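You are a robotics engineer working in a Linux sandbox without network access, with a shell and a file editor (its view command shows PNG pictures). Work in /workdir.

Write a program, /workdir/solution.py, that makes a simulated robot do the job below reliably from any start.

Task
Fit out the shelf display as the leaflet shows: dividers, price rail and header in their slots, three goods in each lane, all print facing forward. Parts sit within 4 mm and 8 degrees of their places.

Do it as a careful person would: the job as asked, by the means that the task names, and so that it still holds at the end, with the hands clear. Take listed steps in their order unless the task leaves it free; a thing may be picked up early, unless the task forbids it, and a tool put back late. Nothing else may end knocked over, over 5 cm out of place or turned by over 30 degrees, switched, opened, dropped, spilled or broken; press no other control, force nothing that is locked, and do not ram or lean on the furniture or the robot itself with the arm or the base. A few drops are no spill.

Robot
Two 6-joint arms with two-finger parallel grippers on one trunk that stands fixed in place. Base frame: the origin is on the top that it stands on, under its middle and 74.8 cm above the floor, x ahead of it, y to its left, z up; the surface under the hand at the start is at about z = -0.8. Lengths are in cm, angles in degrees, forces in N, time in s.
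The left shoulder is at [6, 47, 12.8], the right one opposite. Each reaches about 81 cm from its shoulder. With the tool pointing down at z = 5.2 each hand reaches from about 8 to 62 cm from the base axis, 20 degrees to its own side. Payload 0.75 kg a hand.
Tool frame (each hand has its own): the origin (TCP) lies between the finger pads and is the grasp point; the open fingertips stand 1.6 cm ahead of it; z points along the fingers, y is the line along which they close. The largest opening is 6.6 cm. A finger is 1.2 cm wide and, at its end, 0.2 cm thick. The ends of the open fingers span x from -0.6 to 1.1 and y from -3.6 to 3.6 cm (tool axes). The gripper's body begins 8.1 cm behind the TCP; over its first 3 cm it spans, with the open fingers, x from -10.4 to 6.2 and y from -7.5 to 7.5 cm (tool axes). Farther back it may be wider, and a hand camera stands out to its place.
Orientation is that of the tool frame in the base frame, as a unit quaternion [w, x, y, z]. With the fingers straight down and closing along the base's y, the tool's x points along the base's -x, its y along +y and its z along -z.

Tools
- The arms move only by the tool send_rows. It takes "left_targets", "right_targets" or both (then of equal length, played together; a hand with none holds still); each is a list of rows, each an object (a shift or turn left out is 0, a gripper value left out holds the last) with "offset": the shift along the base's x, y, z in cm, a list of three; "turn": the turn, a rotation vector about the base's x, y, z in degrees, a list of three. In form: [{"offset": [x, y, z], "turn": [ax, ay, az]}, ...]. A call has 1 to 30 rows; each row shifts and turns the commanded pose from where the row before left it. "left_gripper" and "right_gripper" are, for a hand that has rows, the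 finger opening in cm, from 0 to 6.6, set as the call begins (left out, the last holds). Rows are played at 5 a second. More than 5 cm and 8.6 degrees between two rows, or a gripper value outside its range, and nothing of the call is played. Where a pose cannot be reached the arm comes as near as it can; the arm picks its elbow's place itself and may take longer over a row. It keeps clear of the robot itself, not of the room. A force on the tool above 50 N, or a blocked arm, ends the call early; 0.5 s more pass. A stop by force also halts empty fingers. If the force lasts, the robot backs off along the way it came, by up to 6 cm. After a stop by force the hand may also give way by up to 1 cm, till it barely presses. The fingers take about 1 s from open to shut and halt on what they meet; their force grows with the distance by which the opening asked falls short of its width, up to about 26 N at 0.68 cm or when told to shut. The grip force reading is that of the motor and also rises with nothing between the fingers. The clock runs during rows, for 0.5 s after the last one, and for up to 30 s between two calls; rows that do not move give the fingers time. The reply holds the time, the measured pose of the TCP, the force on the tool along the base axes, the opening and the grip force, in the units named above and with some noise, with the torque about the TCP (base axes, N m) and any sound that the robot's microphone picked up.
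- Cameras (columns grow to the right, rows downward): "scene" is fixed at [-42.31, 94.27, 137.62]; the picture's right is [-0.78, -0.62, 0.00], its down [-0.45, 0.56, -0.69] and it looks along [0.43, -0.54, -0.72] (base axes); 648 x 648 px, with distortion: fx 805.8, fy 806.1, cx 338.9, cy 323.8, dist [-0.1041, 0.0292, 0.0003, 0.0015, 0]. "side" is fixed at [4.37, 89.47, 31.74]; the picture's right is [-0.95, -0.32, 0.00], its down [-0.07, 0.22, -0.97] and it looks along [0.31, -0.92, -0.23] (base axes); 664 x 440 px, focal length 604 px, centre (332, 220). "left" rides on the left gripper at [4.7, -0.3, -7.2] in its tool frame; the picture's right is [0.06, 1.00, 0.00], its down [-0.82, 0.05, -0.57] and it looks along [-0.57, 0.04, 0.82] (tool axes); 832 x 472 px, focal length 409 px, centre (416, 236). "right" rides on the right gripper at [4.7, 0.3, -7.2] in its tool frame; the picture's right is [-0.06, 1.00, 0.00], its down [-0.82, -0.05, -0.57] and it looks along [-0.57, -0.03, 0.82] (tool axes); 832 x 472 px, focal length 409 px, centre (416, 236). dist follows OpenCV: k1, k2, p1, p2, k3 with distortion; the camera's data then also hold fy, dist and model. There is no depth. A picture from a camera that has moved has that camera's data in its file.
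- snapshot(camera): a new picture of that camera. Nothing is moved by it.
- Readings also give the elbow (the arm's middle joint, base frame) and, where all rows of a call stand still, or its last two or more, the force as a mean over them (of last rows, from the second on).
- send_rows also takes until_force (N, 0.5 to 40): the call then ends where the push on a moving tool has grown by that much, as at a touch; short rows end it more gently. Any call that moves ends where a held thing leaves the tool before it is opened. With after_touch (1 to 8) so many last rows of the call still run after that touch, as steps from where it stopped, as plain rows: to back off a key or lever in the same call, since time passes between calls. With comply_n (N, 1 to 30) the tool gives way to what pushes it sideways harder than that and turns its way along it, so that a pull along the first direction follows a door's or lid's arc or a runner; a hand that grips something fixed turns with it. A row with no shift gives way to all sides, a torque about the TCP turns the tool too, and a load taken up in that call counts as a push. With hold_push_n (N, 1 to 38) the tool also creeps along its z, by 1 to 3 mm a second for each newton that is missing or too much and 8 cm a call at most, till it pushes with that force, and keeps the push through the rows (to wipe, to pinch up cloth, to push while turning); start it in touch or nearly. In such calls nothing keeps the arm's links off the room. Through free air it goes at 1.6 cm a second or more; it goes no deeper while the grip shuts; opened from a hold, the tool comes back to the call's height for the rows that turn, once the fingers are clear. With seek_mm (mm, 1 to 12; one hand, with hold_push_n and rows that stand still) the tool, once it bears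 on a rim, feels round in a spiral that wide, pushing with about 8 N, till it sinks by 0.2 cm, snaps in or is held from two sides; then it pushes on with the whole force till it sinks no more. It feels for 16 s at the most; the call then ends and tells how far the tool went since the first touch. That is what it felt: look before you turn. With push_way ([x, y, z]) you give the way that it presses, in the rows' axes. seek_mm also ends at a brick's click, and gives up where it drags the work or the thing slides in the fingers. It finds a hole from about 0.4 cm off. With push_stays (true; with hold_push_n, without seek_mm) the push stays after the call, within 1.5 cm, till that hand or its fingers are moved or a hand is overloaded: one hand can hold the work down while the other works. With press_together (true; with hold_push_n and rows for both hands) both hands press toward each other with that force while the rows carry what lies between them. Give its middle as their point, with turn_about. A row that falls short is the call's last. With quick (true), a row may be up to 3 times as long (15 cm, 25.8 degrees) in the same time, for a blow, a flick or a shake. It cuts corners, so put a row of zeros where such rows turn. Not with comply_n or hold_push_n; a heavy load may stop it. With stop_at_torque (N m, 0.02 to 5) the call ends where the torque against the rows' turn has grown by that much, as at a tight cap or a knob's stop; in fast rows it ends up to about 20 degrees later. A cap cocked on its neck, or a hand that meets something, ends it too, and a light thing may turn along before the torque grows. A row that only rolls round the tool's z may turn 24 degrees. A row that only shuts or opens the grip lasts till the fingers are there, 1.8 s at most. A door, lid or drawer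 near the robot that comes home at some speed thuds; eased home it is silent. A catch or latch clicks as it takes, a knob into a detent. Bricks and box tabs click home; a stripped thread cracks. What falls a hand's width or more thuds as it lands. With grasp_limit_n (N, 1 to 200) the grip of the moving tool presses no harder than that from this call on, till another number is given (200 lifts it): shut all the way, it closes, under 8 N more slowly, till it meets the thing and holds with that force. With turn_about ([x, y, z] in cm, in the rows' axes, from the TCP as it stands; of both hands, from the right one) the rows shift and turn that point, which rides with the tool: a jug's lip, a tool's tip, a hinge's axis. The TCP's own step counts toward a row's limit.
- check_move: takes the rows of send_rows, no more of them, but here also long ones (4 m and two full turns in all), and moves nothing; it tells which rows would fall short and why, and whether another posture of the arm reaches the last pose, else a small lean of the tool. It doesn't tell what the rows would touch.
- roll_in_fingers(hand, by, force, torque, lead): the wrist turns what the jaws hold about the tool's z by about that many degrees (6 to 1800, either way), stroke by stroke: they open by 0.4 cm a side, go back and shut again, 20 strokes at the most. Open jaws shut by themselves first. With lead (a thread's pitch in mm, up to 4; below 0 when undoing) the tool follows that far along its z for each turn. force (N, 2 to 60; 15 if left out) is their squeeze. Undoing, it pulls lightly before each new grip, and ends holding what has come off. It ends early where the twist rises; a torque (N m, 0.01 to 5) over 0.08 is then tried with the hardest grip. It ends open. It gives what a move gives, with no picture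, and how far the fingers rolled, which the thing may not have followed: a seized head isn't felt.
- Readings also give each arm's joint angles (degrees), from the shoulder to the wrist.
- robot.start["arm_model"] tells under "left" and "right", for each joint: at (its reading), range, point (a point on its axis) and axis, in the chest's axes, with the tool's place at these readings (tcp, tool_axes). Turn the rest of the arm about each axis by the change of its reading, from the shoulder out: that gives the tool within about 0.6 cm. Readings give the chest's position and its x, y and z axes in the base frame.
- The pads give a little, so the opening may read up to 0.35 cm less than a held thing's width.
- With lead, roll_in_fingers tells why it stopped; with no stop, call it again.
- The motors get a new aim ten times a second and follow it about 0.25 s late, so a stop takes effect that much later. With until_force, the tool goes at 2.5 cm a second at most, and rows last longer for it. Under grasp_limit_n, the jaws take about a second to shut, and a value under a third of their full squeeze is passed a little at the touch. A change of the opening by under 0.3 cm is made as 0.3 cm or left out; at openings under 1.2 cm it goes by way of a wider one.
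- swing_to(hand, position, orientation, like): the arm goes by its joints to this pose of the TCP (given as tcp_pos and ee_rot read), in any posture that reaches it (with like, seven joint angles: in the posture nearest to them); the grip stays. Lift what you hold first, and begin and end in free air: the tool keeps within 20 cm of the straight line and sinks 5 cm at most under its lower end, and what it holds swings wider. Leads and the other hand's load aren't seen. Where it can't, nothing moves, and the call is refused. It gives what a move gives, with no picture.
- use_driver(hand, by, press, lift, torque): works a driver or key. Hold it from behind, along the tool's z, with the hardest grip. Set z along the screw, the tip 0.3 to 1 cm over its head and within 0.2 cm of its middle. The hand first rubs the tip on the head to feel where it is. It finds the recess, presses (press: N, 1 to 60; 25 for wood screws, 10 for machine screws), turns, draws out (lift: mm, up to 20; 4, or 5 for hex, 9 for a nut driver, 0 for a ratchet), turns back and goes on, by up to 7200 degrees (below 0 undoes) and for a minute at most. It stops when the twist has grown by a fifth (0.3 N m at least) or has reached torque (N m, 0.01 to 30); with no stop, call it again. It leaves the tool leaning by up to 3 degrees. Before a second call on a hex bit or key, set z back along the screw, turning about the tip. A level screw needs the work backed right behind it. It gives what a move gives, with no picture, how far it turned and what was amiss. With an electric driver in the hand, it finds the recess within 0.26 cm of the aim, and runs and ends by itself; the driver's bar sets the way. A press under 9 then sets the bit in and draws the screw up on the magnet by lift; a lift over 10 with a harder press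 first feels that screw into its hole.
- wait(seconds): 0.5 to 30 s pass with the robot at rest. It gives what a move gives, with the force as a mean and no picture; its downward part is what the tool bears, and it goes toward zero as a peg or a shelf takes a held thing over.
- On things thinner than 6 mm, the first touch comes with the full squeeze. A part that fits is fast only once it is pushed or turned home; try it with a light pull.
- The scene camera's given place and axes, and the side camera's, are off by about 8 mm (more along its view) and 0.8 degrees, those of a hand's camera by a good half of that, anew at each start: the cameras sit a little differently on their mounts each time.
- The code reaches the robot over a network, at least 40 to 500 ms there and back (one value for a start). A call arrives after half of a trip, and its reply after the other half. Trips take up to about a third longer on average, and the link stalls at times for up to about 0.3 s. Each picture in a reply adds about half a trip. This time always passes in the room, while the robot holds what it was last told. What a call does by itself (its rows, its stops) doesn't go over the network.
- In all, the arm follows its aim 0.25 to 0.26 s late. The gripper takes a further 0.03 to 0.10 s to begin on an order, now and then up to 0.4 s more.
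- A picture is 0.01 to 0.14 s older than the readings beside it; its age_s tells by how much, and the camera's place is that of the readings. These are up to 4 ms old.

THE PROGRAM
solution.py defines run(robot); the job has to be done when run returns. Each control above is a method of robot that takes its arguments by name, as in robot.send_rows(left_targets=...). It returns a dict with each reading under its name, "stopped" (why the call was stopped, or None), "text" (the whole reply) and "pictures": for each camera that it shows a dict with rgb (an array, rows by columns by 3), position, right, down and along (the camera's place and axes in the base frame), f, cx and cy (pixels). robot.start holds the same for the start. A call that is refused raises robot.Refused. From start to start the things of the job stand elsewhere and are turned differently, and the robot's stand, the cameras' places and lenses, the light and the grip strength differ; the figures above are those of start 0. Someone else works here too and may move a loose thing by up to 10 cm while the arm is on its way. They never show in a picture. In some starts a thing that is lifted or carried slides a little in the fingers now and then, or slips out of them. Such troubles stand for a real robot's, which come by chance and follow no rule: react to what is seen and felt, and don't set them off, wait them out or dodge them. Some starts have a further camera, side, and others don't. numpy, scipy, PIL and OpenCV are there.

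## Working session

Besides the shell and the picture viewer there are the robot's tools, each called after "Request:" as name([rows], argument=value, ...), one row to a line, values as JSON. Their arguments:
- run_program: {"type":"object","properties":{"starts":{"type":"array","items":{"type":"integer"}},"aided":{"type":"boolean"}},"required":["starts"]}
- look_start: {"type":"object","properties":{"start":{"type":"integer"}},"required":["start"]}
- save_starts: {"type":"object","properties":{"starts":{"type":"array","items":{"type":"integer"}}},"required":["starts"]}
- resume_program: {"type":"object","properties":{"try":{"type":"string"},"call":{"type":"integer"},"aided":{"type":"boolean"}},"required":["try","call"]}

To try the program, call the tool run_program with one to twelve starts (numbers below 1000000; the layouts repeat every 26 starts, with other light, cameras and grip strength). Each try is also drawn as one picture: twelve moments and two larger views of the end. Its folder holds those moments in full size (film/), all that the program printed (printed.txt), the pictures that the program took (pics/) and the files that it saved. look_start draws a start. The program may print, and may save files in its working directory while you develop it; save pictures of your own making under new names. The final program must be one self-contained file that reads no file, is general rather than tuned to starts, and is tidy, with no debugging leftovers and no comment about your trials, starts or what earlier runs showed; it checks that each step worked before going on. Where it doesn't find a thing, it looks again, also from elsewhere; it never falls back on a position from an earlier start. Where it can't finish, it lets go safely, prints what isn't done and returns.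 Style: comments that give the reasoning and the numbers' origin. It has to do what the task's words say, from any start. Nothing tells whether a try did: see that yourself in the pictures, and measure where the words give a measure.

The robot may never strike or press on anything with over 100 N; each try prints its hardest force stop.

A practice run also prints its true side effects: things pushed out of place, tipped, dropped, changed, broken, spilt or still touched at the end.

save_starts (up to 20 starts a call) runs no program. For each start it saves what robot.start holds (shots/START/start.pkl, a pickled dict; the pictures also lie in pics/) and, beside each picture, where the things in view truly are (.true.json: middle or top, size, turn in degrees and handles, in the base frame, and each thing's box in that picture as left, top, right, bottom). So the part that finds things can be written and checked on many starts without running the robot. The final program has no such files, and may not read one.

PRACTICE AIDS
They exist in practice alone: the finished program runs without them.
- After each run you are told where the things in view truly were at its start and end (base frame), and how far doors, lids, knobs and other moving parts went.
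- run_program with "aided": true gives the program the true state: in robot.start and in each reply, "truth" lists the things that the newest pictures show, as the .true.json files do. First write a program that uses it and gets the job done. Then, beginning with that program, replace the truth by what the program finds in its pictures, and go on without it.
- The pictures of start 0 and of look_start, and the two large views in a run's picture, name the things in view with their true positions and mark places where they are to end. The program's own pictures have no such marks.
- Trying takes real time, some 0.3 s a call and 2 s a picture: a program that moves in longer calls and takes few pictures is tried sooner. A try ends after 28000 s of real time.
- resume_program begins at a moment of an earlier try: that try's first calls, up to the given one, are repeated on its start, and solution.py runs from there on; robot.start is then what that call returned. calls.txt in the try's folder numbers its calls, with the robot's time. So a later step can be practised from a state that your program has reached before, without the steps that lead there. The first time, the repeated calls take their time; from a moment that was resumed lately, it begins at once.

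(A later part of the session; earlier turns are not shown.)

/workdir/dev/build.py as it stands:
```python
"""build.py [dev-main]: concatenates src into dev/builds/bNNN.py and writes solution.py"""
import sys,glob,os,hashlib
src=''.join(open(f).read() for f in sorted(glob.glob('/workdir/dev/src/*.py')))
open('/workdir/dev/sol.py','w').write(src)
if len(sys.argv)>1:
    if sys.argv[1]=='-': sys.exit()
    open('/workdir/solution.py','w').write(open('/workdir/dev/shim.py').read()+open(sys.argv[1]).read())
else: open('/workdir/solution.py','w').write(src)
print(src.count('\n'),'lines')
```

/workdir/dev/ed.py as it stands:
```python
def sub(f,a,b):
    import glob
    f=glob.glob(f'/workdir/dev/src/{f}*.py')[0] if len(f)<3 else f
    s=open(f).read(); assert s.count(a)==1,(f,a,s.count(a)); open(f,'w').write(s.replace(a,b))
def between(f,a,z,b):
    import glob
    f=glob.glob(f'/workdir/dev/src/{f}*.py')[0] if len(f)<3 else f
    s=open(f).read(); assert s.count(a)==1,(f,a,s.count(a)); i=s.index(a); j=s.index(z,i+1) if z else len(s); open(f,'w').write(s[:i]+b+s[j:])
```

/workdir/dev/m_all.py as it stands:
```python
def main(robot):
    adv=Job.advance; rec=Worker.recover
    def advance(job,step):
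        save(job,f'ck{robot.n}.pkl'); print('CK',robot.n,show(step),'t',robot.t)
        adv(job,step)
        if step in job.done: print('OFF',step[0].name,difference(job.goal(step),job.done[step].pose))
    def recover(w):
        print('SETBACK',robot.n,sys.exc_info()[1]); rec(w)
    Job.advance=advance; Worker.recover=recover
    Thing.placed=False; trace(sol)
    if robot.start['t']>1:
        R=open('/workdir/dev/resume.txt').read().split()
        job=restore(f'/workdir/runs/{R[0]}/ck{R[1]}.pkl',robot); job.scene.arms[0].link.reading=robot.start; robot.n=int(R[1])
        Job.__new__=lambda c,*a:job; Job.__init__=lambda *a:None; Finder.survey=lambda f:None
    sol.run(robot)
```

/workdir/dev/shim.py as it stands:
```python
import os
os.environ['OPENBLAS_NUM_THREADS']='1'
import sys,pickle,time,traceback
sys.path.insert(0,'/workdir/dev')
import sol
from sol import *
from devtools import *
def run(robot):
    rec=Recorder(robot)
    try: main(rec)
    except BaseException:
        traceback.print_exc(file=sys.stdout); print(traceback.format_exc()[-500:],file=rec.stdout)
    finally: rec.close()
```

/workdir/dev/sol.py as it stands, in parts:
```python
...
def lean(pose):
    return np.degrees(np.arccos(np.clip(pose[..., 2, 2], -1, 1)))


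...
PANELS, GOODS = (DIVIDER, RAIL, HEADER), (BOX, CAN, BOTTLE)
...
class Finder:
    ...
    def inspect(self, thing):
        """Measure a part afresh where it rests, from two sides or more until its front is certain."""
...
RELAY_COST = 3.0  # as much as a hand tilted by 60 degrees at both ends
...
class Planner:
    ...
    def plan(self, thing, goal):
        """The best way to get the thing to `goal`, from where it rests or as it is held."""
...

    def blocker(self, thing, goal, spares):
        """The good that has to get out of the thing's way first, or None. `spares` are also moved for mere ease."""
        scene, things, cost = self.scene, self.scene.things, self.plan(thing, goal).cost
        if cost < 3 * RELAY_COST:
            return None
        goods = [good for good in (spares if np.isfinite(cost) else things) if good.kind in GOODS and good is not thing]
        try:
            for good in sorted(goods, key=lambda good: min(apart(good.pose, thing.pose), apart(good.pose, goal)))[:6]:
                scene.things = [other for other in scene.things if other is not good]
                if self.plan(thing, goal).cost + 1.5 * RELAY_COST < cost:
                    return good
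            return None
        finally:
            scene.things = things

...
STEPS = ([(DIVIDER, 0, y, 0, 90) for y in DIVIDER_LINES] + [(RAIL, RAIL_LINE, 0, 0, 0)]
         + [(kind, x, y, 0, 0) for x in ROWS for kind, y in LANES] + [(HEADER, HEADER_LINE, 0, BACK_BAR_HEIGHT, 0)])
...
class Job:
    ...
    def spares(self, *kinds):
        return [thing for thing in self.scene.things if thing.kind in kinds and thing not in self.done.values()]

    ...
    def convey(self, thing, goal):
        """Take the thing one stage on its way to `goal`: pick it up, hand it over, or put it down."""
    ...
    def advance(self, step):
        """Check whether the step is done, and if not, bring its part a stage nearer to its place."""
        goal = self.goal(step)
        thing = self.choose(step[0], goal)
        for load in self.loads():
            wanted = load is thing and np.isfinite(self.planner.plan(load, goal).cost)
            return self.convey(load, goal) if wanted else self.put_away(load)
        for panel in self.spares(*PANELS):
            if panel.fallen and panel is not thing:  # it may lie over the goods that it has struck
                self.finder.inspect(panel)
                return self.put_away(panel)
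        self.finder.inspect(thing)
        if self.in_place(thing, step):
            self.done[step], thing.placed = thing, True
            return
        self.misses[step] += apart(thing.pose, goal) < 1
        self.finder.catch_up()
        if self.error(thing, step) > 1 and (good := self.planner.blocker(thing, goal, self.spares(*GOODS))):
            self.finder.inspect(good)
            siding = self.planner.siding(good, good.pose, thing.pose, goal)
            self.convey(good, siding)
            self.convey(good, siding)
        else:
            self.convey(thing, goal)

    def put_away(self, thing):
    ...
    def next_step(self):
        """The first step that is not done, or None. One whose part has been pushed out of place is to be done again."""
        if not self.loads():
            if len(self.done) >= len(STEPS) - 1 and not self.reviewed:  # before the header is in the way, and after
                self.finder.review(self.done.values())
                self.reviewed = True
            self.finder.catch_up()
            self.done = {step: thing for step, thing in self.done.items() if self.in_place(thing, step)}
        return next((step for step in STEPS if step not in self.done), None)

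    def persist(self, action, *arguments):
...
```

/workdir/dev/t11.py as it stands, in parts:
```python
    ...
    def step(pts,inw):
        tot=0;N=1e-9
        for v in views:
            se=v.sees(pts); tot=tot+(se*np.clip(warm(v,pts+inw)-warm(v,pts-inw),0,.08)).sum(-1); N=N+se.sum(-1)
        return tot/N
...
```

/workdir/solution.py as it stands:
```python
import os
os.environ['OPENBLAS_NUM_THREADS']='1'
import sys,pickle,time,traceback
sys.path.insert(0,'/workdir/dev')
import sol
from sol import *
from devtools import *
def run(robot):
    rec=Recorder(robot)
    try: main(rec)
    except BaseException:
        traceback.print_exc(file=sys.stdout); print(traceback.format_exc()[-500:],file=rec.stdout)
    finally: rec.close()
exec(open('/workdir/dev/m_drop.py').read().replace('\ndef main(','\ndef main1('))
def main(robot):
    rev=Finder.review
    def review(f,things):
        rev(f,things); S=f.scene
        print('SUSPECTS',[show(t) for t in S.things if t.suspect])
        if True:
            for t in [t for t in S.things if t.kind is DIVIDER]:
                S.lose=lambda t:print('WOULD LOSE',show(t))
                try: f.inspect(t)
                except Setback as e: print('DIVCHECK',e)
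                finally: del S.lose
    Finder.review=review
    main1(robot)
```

```bash
cd /workdir/dev; cat > e50.py <<'E'
from ed import *
sub('j','''    def blocker(self, thing, goal, spares):
        """The good that has to get out of the thing's way first, or None. `spares` are also moved for mere ease."""
        scene, things, cost = self.scene, self.scene.things, self.plan(thing, goal).cost
        if cost < 3 * RELAY_COST:
            return None
        goods = [good for good in (spares if np.isfinite(cost) else things) if good.kind in GOODS and good is not thing]
''','''    def blocker(self, thing, goal, spares=(), stuck=None):
        """The good that has to get out of the thing's way first, or None.

        `spares` are also moved for mere ease, while `stuck` can't be moved before the thing.
        """
        scene, things, cost = self.scene, self.scene.things, self.plan(thing, goal).cost
        if cost < 3 * RELAY_COST:
            return None
        goods = [good for good in (spares if np.isfinite(cost) else things)
                 if good.kind in GOODS and good not in (thing, stuck)]
''')
sub('l','''            self.finder.inspect(good)
            siding = self.planner.siding(good, good.pose, thing.pose, goal)
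            self.convey(good, siding)
            self.convey(good, siding)
        else:
            self.convey(thing, goal)
''','''            self.set_aside(good, thing, goal)
        else:
            self.convey(thing, goal)

    def set_aside(self, good, thing, goal):
        """Move a good out of the thing's way to `goal`, and before it the neighbour, if any, that hems it in."""
        places = good.pose, thing.pose, goal
        neighbour = self.planner.blocker(good, self.planner.siding(good, *places), stuck=thing)
        for each in filter(None, (neighbour, good)):
            self.finder.inspect(each)
            siding = self.planner.siding(each, *places)
            for _ in range(2):  # up, and down again
                self.convey(each, siding)
''')
sub('l','''        return next((step for step in STEPS if step not in self.done), None)
''','''        # A good that has fallen over is stood up before all else, as it may keep others from their places.
        lying = [good.kind for good in self.spares(*GOODS) if lean(good.pose) > 30]
        return min((step for step in STEPS if step not in self.done), key=lambda step: step[0] not in lying,
                   default=None)
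''')
E
PYTHONPATH=. python3 e50.py; grep -n "load.pose\b.*=\|\.load.pose =" src/*.py; ls /workdir/runs/053_start3 | grep ck10; echo "053_start3 1055" > resume.txt; python3 build.py m_all.py; sed -n 150,292p src/c_arm.py
```

```text
src/c_arm.py:238:                self.load.pose = self.tool @ self.hold
src/k_work.py:111:        arm.load.pose, arm.load = pose, None
ck1005.pkl
ck1010.pkl
ck1026.pkl
ck103.pkl
ck1055.pkl
ck1065.pkl
ck1074.pkl
ck1085.pkl
ck1089.pkl
ck1098.pkl
2496 lines

    @property
    def read_tool(self):
        pose = shift(*self.read("tcp_pos"))
        pose[:3, :3] = Rotation.from_quat(np.roll(self.read("ee_rot"), -1)).as_matrix()
        return pose

    @property
    def joints(self):
        # The tool's pose is given to more digits than the joint angles are.
        return drawn_joints(self.shoulder, self.read_tool)

    @property
    def tool(self):
        return self.tool_at(self.joints)

    @property
    def gap(self):
        return self.read("finger_gap")

    @property
    def pressed(self):
        """Whether the force reading is beyond what the joints' friction alone shows in free air."""
        force = self.read("force")
        return force[Z] > 6 or norm(force[:2]) > 12

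    @property
    def load_balls(self):
        return None if self.load is None else self.load.balls(self.hold)

    def grips(self, width):
        """Whether the shut fingers have something this wide between them; the pads give by 1 to 3 mm."""
        return self.gap > 0.1 and abs(self.gap + 0.15 - width) < 0.55

    def assume(self, flaws):
        """Take the seats of the six joints and the camera to be off by these shifts and turns."""
        self.flaws = flaws
        *self.seats, self.mount = self.drawn @ [motion(flaw) for flaw in flaws]

    def tool_at(self, joints):
        return link_poses(self.seats, joints)[2]

    def joints_for(self, tool, passes=2):
        """The joint readings at which the tool truly has this pose."""
        drawn = drawn_joints(self.shoulder, tool)
        joints = drawn - self.flaws[range(6), JOINT_AXES]
        for _ in range(passes):
            joints += wrap(drawn - drawn_joints(self.shoulder, self.tool_at(joints)))
        return joints

    def rooms(self, joints, solids, gap, load=None):
        """The least gaps that upper arm, forearm and hand keep from the solids, and the hand from its own shoulder."""
        *links, tool = link_poses(self.seats, joints)
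        upper, fore = (room_among(solids, place(link, balls[:, :3]), balls[:, 3])
                       for link, balls in zip(links, LINK_BALLS))
        centres, radii = hand_balls(tool, gap, load)
        # The upper arm strays a third as far from its path as the hand does, so its room counts threefold.
        return np.stack([3 * upper, fore, room_among(solids, centres, radii),
                         room_among([SHOULDER], place(inverse(links[0]), centres), radii)], -1)

    def room(self, joints, solids, gap, load=None):
        return self.rooms(joints, solids, gap, load).min(-1)

    def solids(self, joints=None, gap=None):
        *links, tool = link_poses(self.seats, self.joints if joints is None else joints)
        return ([solid.moved(link) for link, solids in zip(links, LINK_SOLIDS) for solid in solids]
                + hand_solids(tool, self.gap if gap is None else gap))

    def reset_aim(self):
        """Rows count from the commanded pose, which no reading gives; an absolute move makes it known."""
        aim = shift(z=0.5) @ self.read_tool
        orientation = np.roll(Rotation.from_matrix(aim[:3, :3]).as_quat(), 1)
        self.link.call("swing_to", hand=self.side, position=origin(aim).tolist(),
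                       orientation=orientation.tolist(), like=self.read("joint angles"))
        self.aim, self.aim_known = aim, True

    def send(self, aims, gap=None, **options):
        """Play rows that take the robot's commanded pose through `aims`."""
        # Out of a press, the commanded pose may have more than a row's length to come back.
        aims = [*blend(self.aim, aims[0], np.linspace(0, 1, int(stride(self.aim, aims[0]) / 4.5) + 2)[1:]), *aims[1:]]
        rows = [{"offset": (origin(after) - origin(before)).tolist(), "turn": rotation_between(before, after).tolist()}
                for before, after in zip([self.aim, *aims], aims)]
        if gap is not None:
            options[f"{self.side}_gripper"] = float(np.clip(gap, 0, WIDEST))
        for first in range(0, len(rows), 30):  # as many as a call takes
            self.link.call("send_rows", **{f"{self.side}_targets": rows[first:first + 30]}, **options)
            self.aim = aims[:first + 30][-1]
            if self.load is not None:
                self.load.pose = self.tool @ self.hold
            # After a stop, or rows that fell short, the robot counts on from about where the tool is.
            if self.link.reading["stopped"] or "as far as the arm can" in self.link.reading["text"]:
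                self.aim, self.aim_known = self.read_tool, False
                raise Setback(f"the {self.side} arm stopped: {self.link.reading['stopped'] or 'out of reach'}")

    def play(self, path, free=True):
        """Take the joints through `path`, a row each; `free` says that nothing will be touched."""
        if joint_room(path).min() < min(joint_room(self.joints), 0) - 2:
            raise Setback(f"the {self.side} arm cannot reach that far")
        start = self.joints
        steps = np.diff(np.vstack([start, path]), axis=0)
        # A joint with next to nothing to do is left in the middle of its friction band.
        push = np.clip(steps * len(path) / self.lag.jitter, -1, 1)
        aims = link_poses(self.drawn, path + self.lag.lead(push, path))[2]
        if self.load is not None:
            self.tipped = max(self.tipped, lean(self.tool_at(path) @ self.hold).max())
        self.send([*aims, aims[-1], aims[-1]])  # two still rows let it come to rest before it is read
        self.lag.unsettle(0.02 + 0.01 * norm(steps.sum(0)[1:5]))
        if free and not self.pressed:
            stuck = np.abs(self.joints - start) < 0.02  # such a joint lacks more than its short way tells
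            self.lag.learn(push[-1], path[-1] - self.joints + 0.12 * stuck * push[-1], path[-1, 2])

    def sweep(self, joints, speed):
        """Go straight in joint space, `speed` cm a row at most."""
        if not self.aim_known:
            with suppress(Setback):
                self.reset_aim()
        start = self.joints
        tools = self.tool_at(np.linspace(start, joints, 9))
        length = 8 * stride(tools[:-1], tools[1:]).max()
        self.play(start + eased(length, speed)[:, None] * (joints - start))

    def glide(self, tool, speed=1.0, free=True):
        """Take the tool along a straight line."""
        self.play(self.joints_for(blend(self.tool, tool, eased(stride(self.tool, tool), speed))), free)

    def settle(self, tool, point=(0, 0, 0), within=0.1):
        """Glide to `tool`, and mend what is left until `point`, which rides with it, is in place."""
        lag, misses = copy.deepcopy(self.lag), []
        while len(misses) < 6:
            misses.append((place(self.tool, [point]) - place(tool, [point])) * [1, 1, 0.6])
            if (norm(misses[-1]) < within * (0.9 + 0.1 * len(misses))
                    and norm(rotation_between(self.tool, tool)) < 0.7 + 3 * within):
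                return
            # In free air mending moves end within 2 mm or so, now on this side and now on that.
            lasting = min(norm(np.mean(misses[-3:], 0)), norm(misses[-1])) if len(misses) > 3 else 0
            if lasting > 0.6 or self.pressed and (lasting > 0.25 or len(misses) > 1 and norm(misses[-1]) > 0.6):
                self.lag = lag
                raise Setback(f"something holds the {self.side} hand up")
            self.glide(tool)

    def grip(self, gap, **options):
        self.send([self.aim], gap, **options)
        self.lag.unsettle(0.2)  # a load may have come or gone
```

```bash
cd /workdir/dev; cat > e51.py <<'E'
from ed import *
sub('l','''        lying = [good.kind for good in self.spares(*GOODS) if lean(good.pose) > 30]
        return min((step for step in STEPS if step not in self.done), key=lambda step: step[0] not in lying,
                   default=None)
''','''        lying = [good.kind for good in self.spares(*GOODS) if good.tumbled and lean(good.pose) > 30]
        undone = [step for step in STEPS if step not in self.done]
        return min(undone, key=lambda step: step[0] not in lying, default=None)
''')
E
PYTHONPATH=. python3 e51.py; python3 build.py m_all.py
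```

```text
2496 lines
```

Request:
resume_program(try="053_start3", call=1055, aided=true)

```text
start 3: the program ran to its end; ended at 4028 s after 558 calls; force stops 0; side effects: sd soap was dropped, not set down; sd powder was dropped, not set down; sd pads was dropped, not set down; picture: runs/054_start3/film.png
truly, at the start (base frame, cm): shelf divider middle [25.9, 37.6, 3.5], turned 5.0 degrees; shelf divider middle [26.2, 33.5, 3.5], turned 5.0 degrees; shelf divider middle [26.6, 29.4, 3.5], turned 5.0 degrees; shelf divider middle [26.9, 25.2, 3.5], turned 5.0 degrees; price rail middle [38.9, 32.5, 2.3], turned -85.0 degrees; header board middle [43.8, 32.9, 10.8], turned -85.0 degrees; dish soap bottle middle [30.1, -39.7, 7.2], turned 22.0 degrees; dish soap bottle middle [18.6, -32.7, 7.2], turned 168.0 degrees; dish soap bottle middle [25.1, -23.5, 7.2], turned -139.0 degrees; scouring powder can middle [12.8, -2.8, 6.0], turned 63.0 degrees; scouring powder can middle [35.0, -18.1, 6.0], turned 138.0 degrees; scouring powder can middle [44.6, -17.6, 6.0], turned 58.0 degrees; soap pad box middle [43.4, -39.8, 5.0], turned -13.0 degrees; soap pad box middle [20.1, -14.4, 5.0], turned 56.0 degrees; soap pad box middle [52.7, -33.8, 5.0], turned -7.0 degrees; leaflet middle [59.5, 2.1, 12.9], turned -85.0 degrees
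truly, at the end (base frame, cm): shelf divider middle [33.5, 13.2, 3.5], turned 5.0 degrees; shelf divider middle [34.0, 6.4, 3.5], turned 5.0 degrees; shelf divider middle [34.6, -0.6, 3.5], turned 5.0 degrees; shelf divider middle [35.2, -7.5, 3.5], turned 5.0 degrees; price rail middle [25.9, 2.3, 2.3], turned -85.0 degrees; header board middle [43.1, 3.8, 10.8], turned -85.0 degrees; dish soap bottle middle [28.4, 9.2, 8.8], turned -86.0 degrees; dish soap bottle middle [33.7, 9.9, 8.8], turned -85.0 degrees; dish soap bottle middle [39.1, 10.1, 8.8], turned -85.0 degrees; scouring powder can middle [34.3, 3.0, 7.7], turned -85.0 degrees; scouring powder can middle [39.7, 3.5, 7.7], turned -85.0 degrees; scouring powder can middle [29.0, 2.6, 7.7], turned -84.0 degrees; soap pad box middle [29.5, -4.1, 6.6], turned -85.0 degrees; soap pad box middle [40.1, -3.2, 6.6], turned -86.0 degrees; soap pad box middle [34.8, -3.7, 6.6], turned -86.0 degrees
```

```bash
cd /workdir/dev; ./seg.sh 054_start3 1055 2000 ' (convey|set_aside) ' 130 | head -30; sed -n 46,200p src/a_geom.py; cat src/b_solid.py; sed -n 1,149p src/c_arm.py
```

```text
1064-1079 convey can<34.24 3.42 1.57 h5.8 l0.0> <14.44 9.12 -0.21 h105.8 l0.0> 
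1079-1096 convey can<33.99 3.42 10.33 h5.1 l0.5> <14.44 9.12 -0.21 h105.8 l0.0> (1.7s)
1100-1114 convey box<34.96 -3.52 1.53 h5.9 l0.0> <33.45 -26.31 -0.21 h-94.6 l0.0> 
1114-1129 convey box<34.85 -3.83 14.06 h6.2 l0.5> <33.45 -26.31 -0.21 h-94.6 l0.0> (1.1s)
1060-1129 set_aside box<34.91 -3.57 1.44 h6.1 l0.0> box<29.57 -7.18 5.47 h5.4 l57.2> <29.62 -3.98 1.45 h4.9 l0.0> (8.6s)
1140-1156 convey box<29.37 -6.85 5.38 h7.0 l56.0> <34.93 -3.52 1.45 h4.9 l0.0> (1.9s)
1156-1178 convey box<29.22 -6.85 17.93 h6.6 l55.0> <34.93 -3.52 1.45 h4.9 l0.0> (2.1s)
1182-1191 convey box<33.44 -26.35 -0.26 h-95.4 l0.0> <34.93 -3.52 1.45 h4.9 l0.0> 
1191-1211 convey box<33.49 -26.37 16.59 h-95.9 l0.1> <34.93 -3.52 1.45 h4.9 l0.0> (1.3s)
1216-1230 convey box<35.09 -3.33 1.49 h5.7 l0.0> <34.93 -3.52 1.45 h4.9 l0.0> 
1237-1250 convey box<34.83 -3.71 1.49 h10.0 l0.0> <34.93 -3.52 1.45 h4.9 l0.0> 
1255-1269 convey box<35.22 -3.35 1.48 h1.1 l0.0> <34.93 -3.52 1.45 h4.9 l0.0> 
1280-1291 convey can<14.34 9.31 -0.11 h105.1 l0.0> <34.34 3.30 1.45 h4.9 l0.0> 
1291-1311 convey can<14.36 9.41 16.63 h105.3 l0.3> <34.34 3.30 1.45 h4.9 l0.0> (1.8s)
1318-1335 convey can<34.39 3.11 1.51 h5.2 l0.0> <34.34 3.30 1.45 h4.9 l0.0> 
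1349-1362 convey box<16.12 -17.18 -0.14 h-151.1 l0.0> <29.62 -3.98 1.45 h4.9 l0.0> (5.4s)
1362-1382 convey box<15.87 -17.42 16.42 h-151.1 l0.6> <29.62 -3.98 1.45 h4.9 l0.0> (1.1s)
1393-1401 convey bottle<30.46 -39.52 -0.03 h111.2 l0.0> <28.45 9.67 1.45 h4.9 l0.0> 
1401-1421 convey bottle<30.43 -39.31 4.19 h111.9 l0.6> <28.45 9.67 1.45 h4.9 l0.0> (2.0s)
1425-1438 convey bottle<15.96 3.77 -0.09 h27.9 l0.0> <28.45 9.67 1.45 h4.9 l0.0> 
1438-1453 convey bottle<15.78 3.71 17.21 h27.3 l0.2> <28.45 9.67 1.45 h4.9 l0.0> (1.5s)
1462-1475 convey can<44.93 -17.37 0.06 h147.7 l0.0> <29.04 2.85 1.45 h4.9 l0.0> 
1475-1497 convey can<44.48 -17.39 13.06 h147.6 l0.2> <29.04 2.85 1.45 h4.9 l0.0> (2.4s)
1508-1526 convey can<28.83 2.95 1.56 h4.6 l0.0> <29.04 2.85 1.45 h4.9 l0.0> 
1550-1561 convey header<43.82 33.17 3.54 h4.8 l0.0> <43.13 4.06 3.52 h4.9 l0.0> 
1561-1587 convey header<43.67 33.15 19.88 h4.1 l0.2> <43.13 4.06 3.52 h4.9 l0.0> (1.5s)
def turn(axis, degrees):
    angle = np.radians(degrees)
    pose = np.tile(np.eye(4), np.shape(angle) + (1, 1))
    i, j = (axis + 1) % 3, (axis + 2) % 3
    pose[..., i, i] = pose[..., j, j] = np.cos(angle)
    pose[..., j, i] = np.sin(angle)
    pose[..., i, j] = -np.sin(angle)
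    return pose


def motion(six):
    """The pose for a shift followed by a rotation vector."""
    pose = shift(*six[..., :3].T)
    pose[..., :3, :3] = Rotation.from_rotvec(six[..., 3:], degrees=True).as_matrix()
    return pose


def difference(first, second):
    """The shift and rotation vector that take `first` to `second`, in the axes of `first`."""
    step = inverse(first) @ second
    return np.concatenate([origin(step), Rotation.from_matrix(step[..., :3, :3]).as_rotvec(degrees=True)], -1)


def inverse(pose):
    return np.linalg.inv(pose)


def place(pose, points):
    """Points given in the frame of `pose`, in the outer frame."""
    return np.asarray(points) @ np.swapaxes(pose[..., :3, :3], -1, -2) + pose[..., None, :3, 3]


def origin(pose):
    return pose[..., :3, 3]


def apart(first, second):
    return norm(origin(second) - origin(first), axis=-1)


def heading(pose):
    return np.degrees(np.arctan2(pose[..., 1, 0] - pose[..., 0, 1], pose[..., 0, 0] + pose[..., 1, 1]))


def lean(pose):
    return np.degrees(np.arccos(np.clip(pose[..., 2, 2], -1, 1)))


def rotation_between(first, second):
    change = second[..., :3, :3] @ np.swapaxes(first[..., :3, :3], -1, -2)
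    return Rotation.from_matrix(change).as_rotvec(degrees=True)


def wrap(degrees, period=360.0):
    return (degrees + period / 2) % period - period / 2


def unit(vectors):
    return vectors / np.maximum(norm(vectors, axis=-1, keepdims=True), 1e-9)


def grid(*axes):
    """Every combination of the given values, one flat array an axis."""
    return [a.ravel() for a in np.meshgrid(*axes, indexing="ij")]


def blend(first, second, shares):
    """Poses at these shares of the straight way from `first` to `second`."""
    share = np.asarray(shares)[:, None]
    poses = shift(*(origin(first) + share * (origin(second) - origin(first))).T)
    turned = Rotation.from_rotvec(share * rotation_between(first, second), degrees=True)
    poses[:, :3, :3] = turned.as_matrix() @ first[:3, :3]
    return poses


def stride(first, second):
    """The size of a step in cm, a turn counted as a row's limits weigh it (5 cm to 8.6 degrees)."""
    return np.maximum(apart(first, second), norm(rotation_between(first, second), axis=-1) * 5 / 8.6)


# Link lengths as they follow from the joint points in robot.start["arm_model"]. The upper
# arm is L-shaped: 30 cm up, then 5.96 cm forward to the elbow.
UPPER_ARM, ELBOW_STEP, FOREARM, HAND = 30.0, 5.955, 30.0, 19.97
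UPPER_SPAN, UPPER_SLANT = np.hypot(UPPER_ARM, ELBOW_STEP), np.degrees(np.arctan2(ELBOW_STEP, UPPER_ARM))
JOINT_AXES = (Z, Y, Y, Z, Y, Z)


def link_poses(seats, joints):
    """Poses of the upper arm, the forearm and the tool, given each joint's seat on the link before it."""
    pose, links = np.eye(4), []
    for seat, axis, angle in zip(seats, JOINT_AXES, np.moveaxis(joints, -1, 0)):
        pose = pose @ seat @ turn(axis, angle)
        links.append(pose)
    return links[1], links[2], pose @ shift(z=HAND)


def drawn_joints(shoulder, tool):
    """The elbow-up joint angles for a tool pose of the arm as drawn; NaN where it is out of reach."""
    wrist = origin(tool) - HAND * tool[..., :3, 2] - shoulder
    span = norm(wrist, axis=-1)
    waist = np.degrees(np.arctan2(wrist[..., 1], wrist[..., 0]))
    pitch = np.degrees(np.arccos(wrist[..., 2] / span))
    with np.errstate(invalid="ignore"):
        above = np.degrees(np.arccos((UPPER_SPAN**2 + span**2 - FOREARM**2) / (2 * UPPER_SPAN * span)))
        below = np.degrees(np.arccos((FOREARM**2 + span**2 - UPPER_SPAN**2) / (2 * FOREARM * span)))
    upper = pitch - above - UPPER_SLANT
    rest = turn(Y, -pitch - below) @ turn(Z, -waist) @ tool
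    roll = np.degrees(np.arctan2(rest[..., 1, 2], rest[..., 0, 2]))
    spin = np.degrees(np.arctan2(rest[..., 2, 1], -rest[..., 2, 0]))
    return np.stack([waist, upper, pitch + below - upper, roll, lean(rest), spin], -1)


# ---------------------------------------------------------------------------
# Room for moving and seeing: whatever stands still is a set of rounded blocks,
# whatever moves is a set of balls.
# ---------------------------------------------------------------------------

FAR = 3.0  # clearances beyond this are not told apart


class Solid:
    """A block with the given half sizes whose upright edges are rounded by `radius`."""

    def __init__(self, pose, half, radius=0.0):
        self.pose, self.centre, self.axes = pose, origin(pose), pose[:3, :3]
        self.half, self.radius = np.asarray(half, float), radius
        self.extent = np.abs(self.axes) @ self.half

    @classmethod
    def spanning(cls, pose, xs, ys, zs, radius=0.0):
        low, high = np.array([xs, ys, zs], float).T
        return cls(pose @ shift(*(low + high) / 2), (high - low) / 2, radius)

    def moved(self, pose):
        return Solid(pose @ self.pose, self.half, self.radius)

    def grown(self, margin):
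        return Solid(self.pose, self.half + margin, self.radius)

    def balls(self):
        """Overlapping balls, as rows of x, y, z and radius, that about fill the block."""
        thick = self.half.min()
        inner = self.half - thick
        counts = np.round(2 * inner / max(1.3 * thick, 2.0)).astype(int) + 1
        centres = np.stack(grid(*(np.linspace(-a, a, n) * (n > 1) for a, n in zip(inner, counts))), -1)
        # They are somewhat thicker than the block, so as to cover most of its edges too.
        return np.c_[place(self.pose, centres), np.full(len(centres), 1.15 * thick + 0.25)]

    def distance(self, points):
        over = np.abs((points - self.centre) @ self.axes) - self.half
        a, b, high = over[..., 0] + self.radius, over[..., 1] + self.radius, over[..., 2]
        flat = np.hypot(np.maximum(a, 0), np.maximum(b, 0)) + np.minimum(np.maximum(a, b), 0) - self.radius
        return np.hypot(np.maximum(flat, 0), np.maximum(high, 0)) + np.minimum(np.maximum(flat, high), 0)

    def hides(self, eye, points):
        """Whether the lines of sight from `eye` to `points` pass through the block."""
        start = (eye - self.centre) @ self.axes
        way = (points - eye) @ self.axes + 1e-9
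        first, second = (-self.half - start) / way, (self.half - start) / way
        enter, leave = np.minimum(first, second).max(-1), np.maximum(first, second).min(-1)
        enter, leave = np.maximum(enter, 0), np.minimum(leave, 1)
        hidden = enter < leave
        if self.radius:
            middle = eye + (points - eye) * ((enter + leave) / 2)[..., None]
            hidden &= self.distance(middle) < 0.1
        return hidden


def room_among(solids, centres, radii):
    """The least gap between the solids and each of the sets of balls in `centres`."""
    points = centres.reshape(-1, 3)
    radius = np.broadcast_to(radii, centres.shape[:-1]).ravel()
    columns, reach = points.T.copy(), radius + FAR
    gaps = np.full(len(points), FAR)
    for solid in solids:
        near = np.flatnonzero(np.abs(columns[Y] - solid.centre[Y]) < solid.extent[Y] + reach)
        for axis in (Z, X):
            near = near[np.abs(columns[axis, near] - solid.centre[axis]) < solid.extent[axis] + reach[near]]
        if len(near):
            gaps[near] = np.minimum(gaps[near], solid.distance(points[near]) - radius[near])
    return gaps.reshape(centres.shape[:-1]).min(-1)


def in_sight(solids, eye, points):
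    free = np.ones(np.broadcast_shapes(eye.shape, points.shape)[:-1], bool)
    ends = np.vstack([eye.reshape(-1, 3), points])
    low, high = ends.min(0), ends.max(0)
    for solid in solids:
        if (solid.centre + solid.extent > low).all() and (solid.centre - solid.extent < high).all():
            free &= ~solid.hides(eye, points)
    return free


# ---------------------------------------------------------------------------
# The arms: their shape, their limits, and how to get soft joints with friction
# to where they are wanted.
# ---------------------------------------------------------------------------

WIDEST = 6.6
PAD = np.array([0.35, 0, 0.7])  # the middle of the pads in tool axes, between the TCP and the fingertips
TIP = np.array([0.48, 0, 1.58])  # the middle of their front edges
# Inside the joints' ranges, and away from the stretched elbow and the straight wrist.
JOINT_LOW = np.array([-172, -100, 26, -172, 12, -172])
JOINT_HIGH = np.array([172, 66, 172, 172, 123, 172])

# Blocks around the arm, measured in pictures from the other hand: link, x, y and z range.
ARM_BLOCKS = [(0, (-2, 2), (-2, 2), (8, 30)),                  # upper arm
              (0, (1.5, 8), (-5, 5), (28, 32)),                # elbow
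              (1, (-3, 3), (-3, 3), (2, 32)),                  # forearm
              (2, (-3.2, 3.2), (-3.2, 3.2), (-22, -13)),       # wrist
              (2, (-11.7, 1.7), (-2.4, 2.4), (-13.7, -9.3)),   # motor and bracket
              (2, (-2.8, 2.6), (-7.5, 7.5), (-10, -7.5)),      # the fingers' runner
              (2, (2.5, 7), (-1.5, 1.5), (-9.8, -6.8))]        # camera
# Cross sections of a finger: z, its x range, and its y range counted from the pad.
FINGER_SECTIONS = np.array([(1.58, -0.15, 1.1, 0.0, 0.2), (-3.7, -2.2, 2.6, 0.3, 2.6), (-7.0, -2.3, 2.7, 0.3, 2.7)])


def finger_points():
    """Points along the long edges of the finger on the +y side."""
    sections = np.vstack([np.linspace(*FINGER_SECTIONS[:2], 8), np.linspace(*FINGER_SECTIONS[1:], 3)[1:]])
    return np.array([(x, y, z) for z, back, front, inner, outer in sections for x, y in
                     ((back, inner), (back, outer), ((back + front) / 2, outer), (front, outer), (front, inner))])


LINK_SOLIDS = [[Solid.spanning(np.eye(4), *ranges) for on, *ranges in ARM_BLOCKS if on == link] for link in range(3)]
LINK_BALLS = [np.vstack([solid.balls() for solid in solids]) for solids in LINK_SOLIDS]
SHOULDER = Solid.spanning(np.eye(4), (-3.5, 3.5), (-5.5, 5.5), (-4, 30), 2.0)
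FINGER_POINTS = finger_points()


def hand_balls(tool, gap, load=None):
    """Centres and radii of the balls around the hand, and around a load whose balls are given in tool axes."""
    body = LINK_BALLS[2] if load is None else np.vstack([LINK_BALLS[2], load])
    finger = FINGER_POINTS + np.multiply.outer(gap, [[0, 0.5, 0]])
    centres = np.concatenate([place(tool, part) for part in (body[:, :3], finger, finger * [1, -1, 1])], -2)
    return centres, np.pad(body[:, 3], (0, 2 * len(FINGER_POINTS)))


def hand_solids(tool, gap):
    solids = [solid.moved(tool) for solid in LINK_SOLIDS[2]]
    sections = np.vstack([np.linspace(*FINGER_SECTIONS[:2], 4), FINGER_SECTIONS[2]])
    for side, (thin, (z, back, front, _, outer)) in itertools.product((1, -1), zip(sections, sections[1:])):
        across = sorted((side * gap / 2, side * (gap / 2 + outer)))
        solids.append(Solid.spanning(tool, (back, front), across, (z, thin[0])))
    return solids


def outreach(joints):
    """How far upper arm and forearm reach out sideways, as shares of their lengths."""
    return np.sin(np.radians(np.stack([joints[..., 1] + UPPER_SLANT, joints[..., 1] + joints[..., 2]], -1)))


def joint_room(joints):
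    """How many degrees the joints keep from their limits; below zero where they can't be had."""
    # With the hand rolled far round, its bracket meets the forearm before the wrist's own limit.
    bracket = JOINT_HIGH[4] - 0.6 * (np.abs(joints[..., 5]) - 125) - joints[..., 4]
    # Right over the shoulder, the wrist's place no longer tells the robot which way the arm is to face.
    outward = 60 * (outreach(joints).sum(-1) - 0.25)
    room = np.min([np.minimum(joints - JOINT_LOW, JOINT_HIGH - joints).min(-1), bracket, outward], 0)
    return np.nan_to_num(room, nan=-90.0)


def eased(length, top_speed):
    """Shares of the way at which the rows end, with a gentle start and stop."""
    steps = np.arange(int(length / top_speed) + 3) + 1.0
    steps = np.minimum(np.minimum(steps, steps[::-1]), 3)
    return np.cumsum(steps) / steps.sum()


class Setback(Exception):
    """A step did not go as meant; the job looks again and goes on from what it finds."""


class Lag:
    """How far each joint's aim has to lead it: by its friction, plus a part that weight takes up.

    Both are tracked by a Kalman filter, from where the joints come to rest after each move.
    """

    def __init__(self):
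        # In degrees: friction as it shows in the readings when a move is reversed, the elbow's sag, and their scatter.
        self.usual = np.array([0.3, 0.62, 0.4, 0.2, 0.12, 0.3])
        self.values = np.array([self.usual, [0, 0, -0.5, 0, 0, 0]]).T
        self.jitter = np.array([0.06, 0.08, 0.13, 0.2, 0.25, 0.25])
        self.doubt = np.array([np.diag([0.3 * friction, 0.5]) ** 2 for friction in self.values[:, 0]])

    def lead(self, push, path):
        # At the shoulder, sag and friction both grow with the moment of the outstretched arm.
        moment = outreach(path) @ [0.92, 0.6]
        lead = self.values[:, 0] * push + self.values[:, 1]
        lead[:, 1] += 0.7 * (np.abs(moment) - 1) * self.values[1, 0] * push[:, 1] - 1.1 * moment
        return lead

    def unsettle(self, degrees):
        """Allow for a change of posture or load, which tells most on the shoulder and then on the elbow."""
        self.doubt += np.diag([0.3 * degrees, degrees]) ** 2 * np.array([0.1, 1, 0.3, 0.1, 0.1, 0.1])[:, None, None]

    def learn(self, push, short_by, elbow):
        # The robot meets its aim to a millimetre, which takes more degrees the straighter the elbow is.
        jitter = self.jitter / np.sin(np.radians(elbow - UPPER_SLANT) / 2) ** np.array([0, 1, 1, 0, 0.5, 0])
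        terms = np.c_[push, np.ones(6)] * (np.abs(push[:, None]) > 0.9)
        spread = np.einsum("jab,jb->ja", self.doubt, terms)
        gain = spread / ((terms * spread).sum(1) + jitter**2)[:, None]
        self.values += gain * np.clip(short_by, -1, 1)[:, None]
        self.values[:, 0] = np.clip(self.values[:, 0], 0.4 * self.usual, 1.7 * self.usual)
        self.doubt -= gain[:, :, None] * spread[:, None]


class Link:
    """The robot together with its newest readings, which hold for both arms."""

    def __init__(self, robot):
        self.robot, self.reading = robot, robot.start

    def call(self, name, **arguments):
        try:
            self.reading = getattr(self.robot, name)(**arguments)
        except self.robot.Refused as refusal:
            raise Setback(f"the robot refused {name}: {refusal}") from refusal


class Arm:
    def __init__(self, link, side):
        self.link, self.side = link, side
        self.shoulder = np.array([6, 47 if side == "left" else -47, 12.8])  # from the robot's description
        start = link.robot.start
        self.lens = Lens(start["pictures"][side])
        self.aim = shift(*self.read("tcp_pos"))  # the robot's commanded pose, in its own terms
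        self.aim[:3, :3] = Rotation.from_matrix(np.transpose(start["arm_model"][side]["tool_axes"])).as_matrix()
        self.aim_known = False
        self.given_mount = inverse(self.aim) @ picture_pose(start["pictures"][side])
        self.drawn = np.array([shift(*self.shoulder), shift(), shift(ELBOW_STEP, 0, UPPER_ARM), shift(z=FOREARM),
                               shift(), shift(), self.given_mount])
        self.assume(np.zeros((7, 6)))
        self.lag = Lag()
        self.load = self.hold = self.grip_used = None  # what it holds, that thing's pose in the tool's frame, and how
        self.tipped = 0.0  # by how many degrees at most the load has leaned since it was taken

    def read(self, name):
        return self.link.reading[f"{self.side}_{name}"]
```

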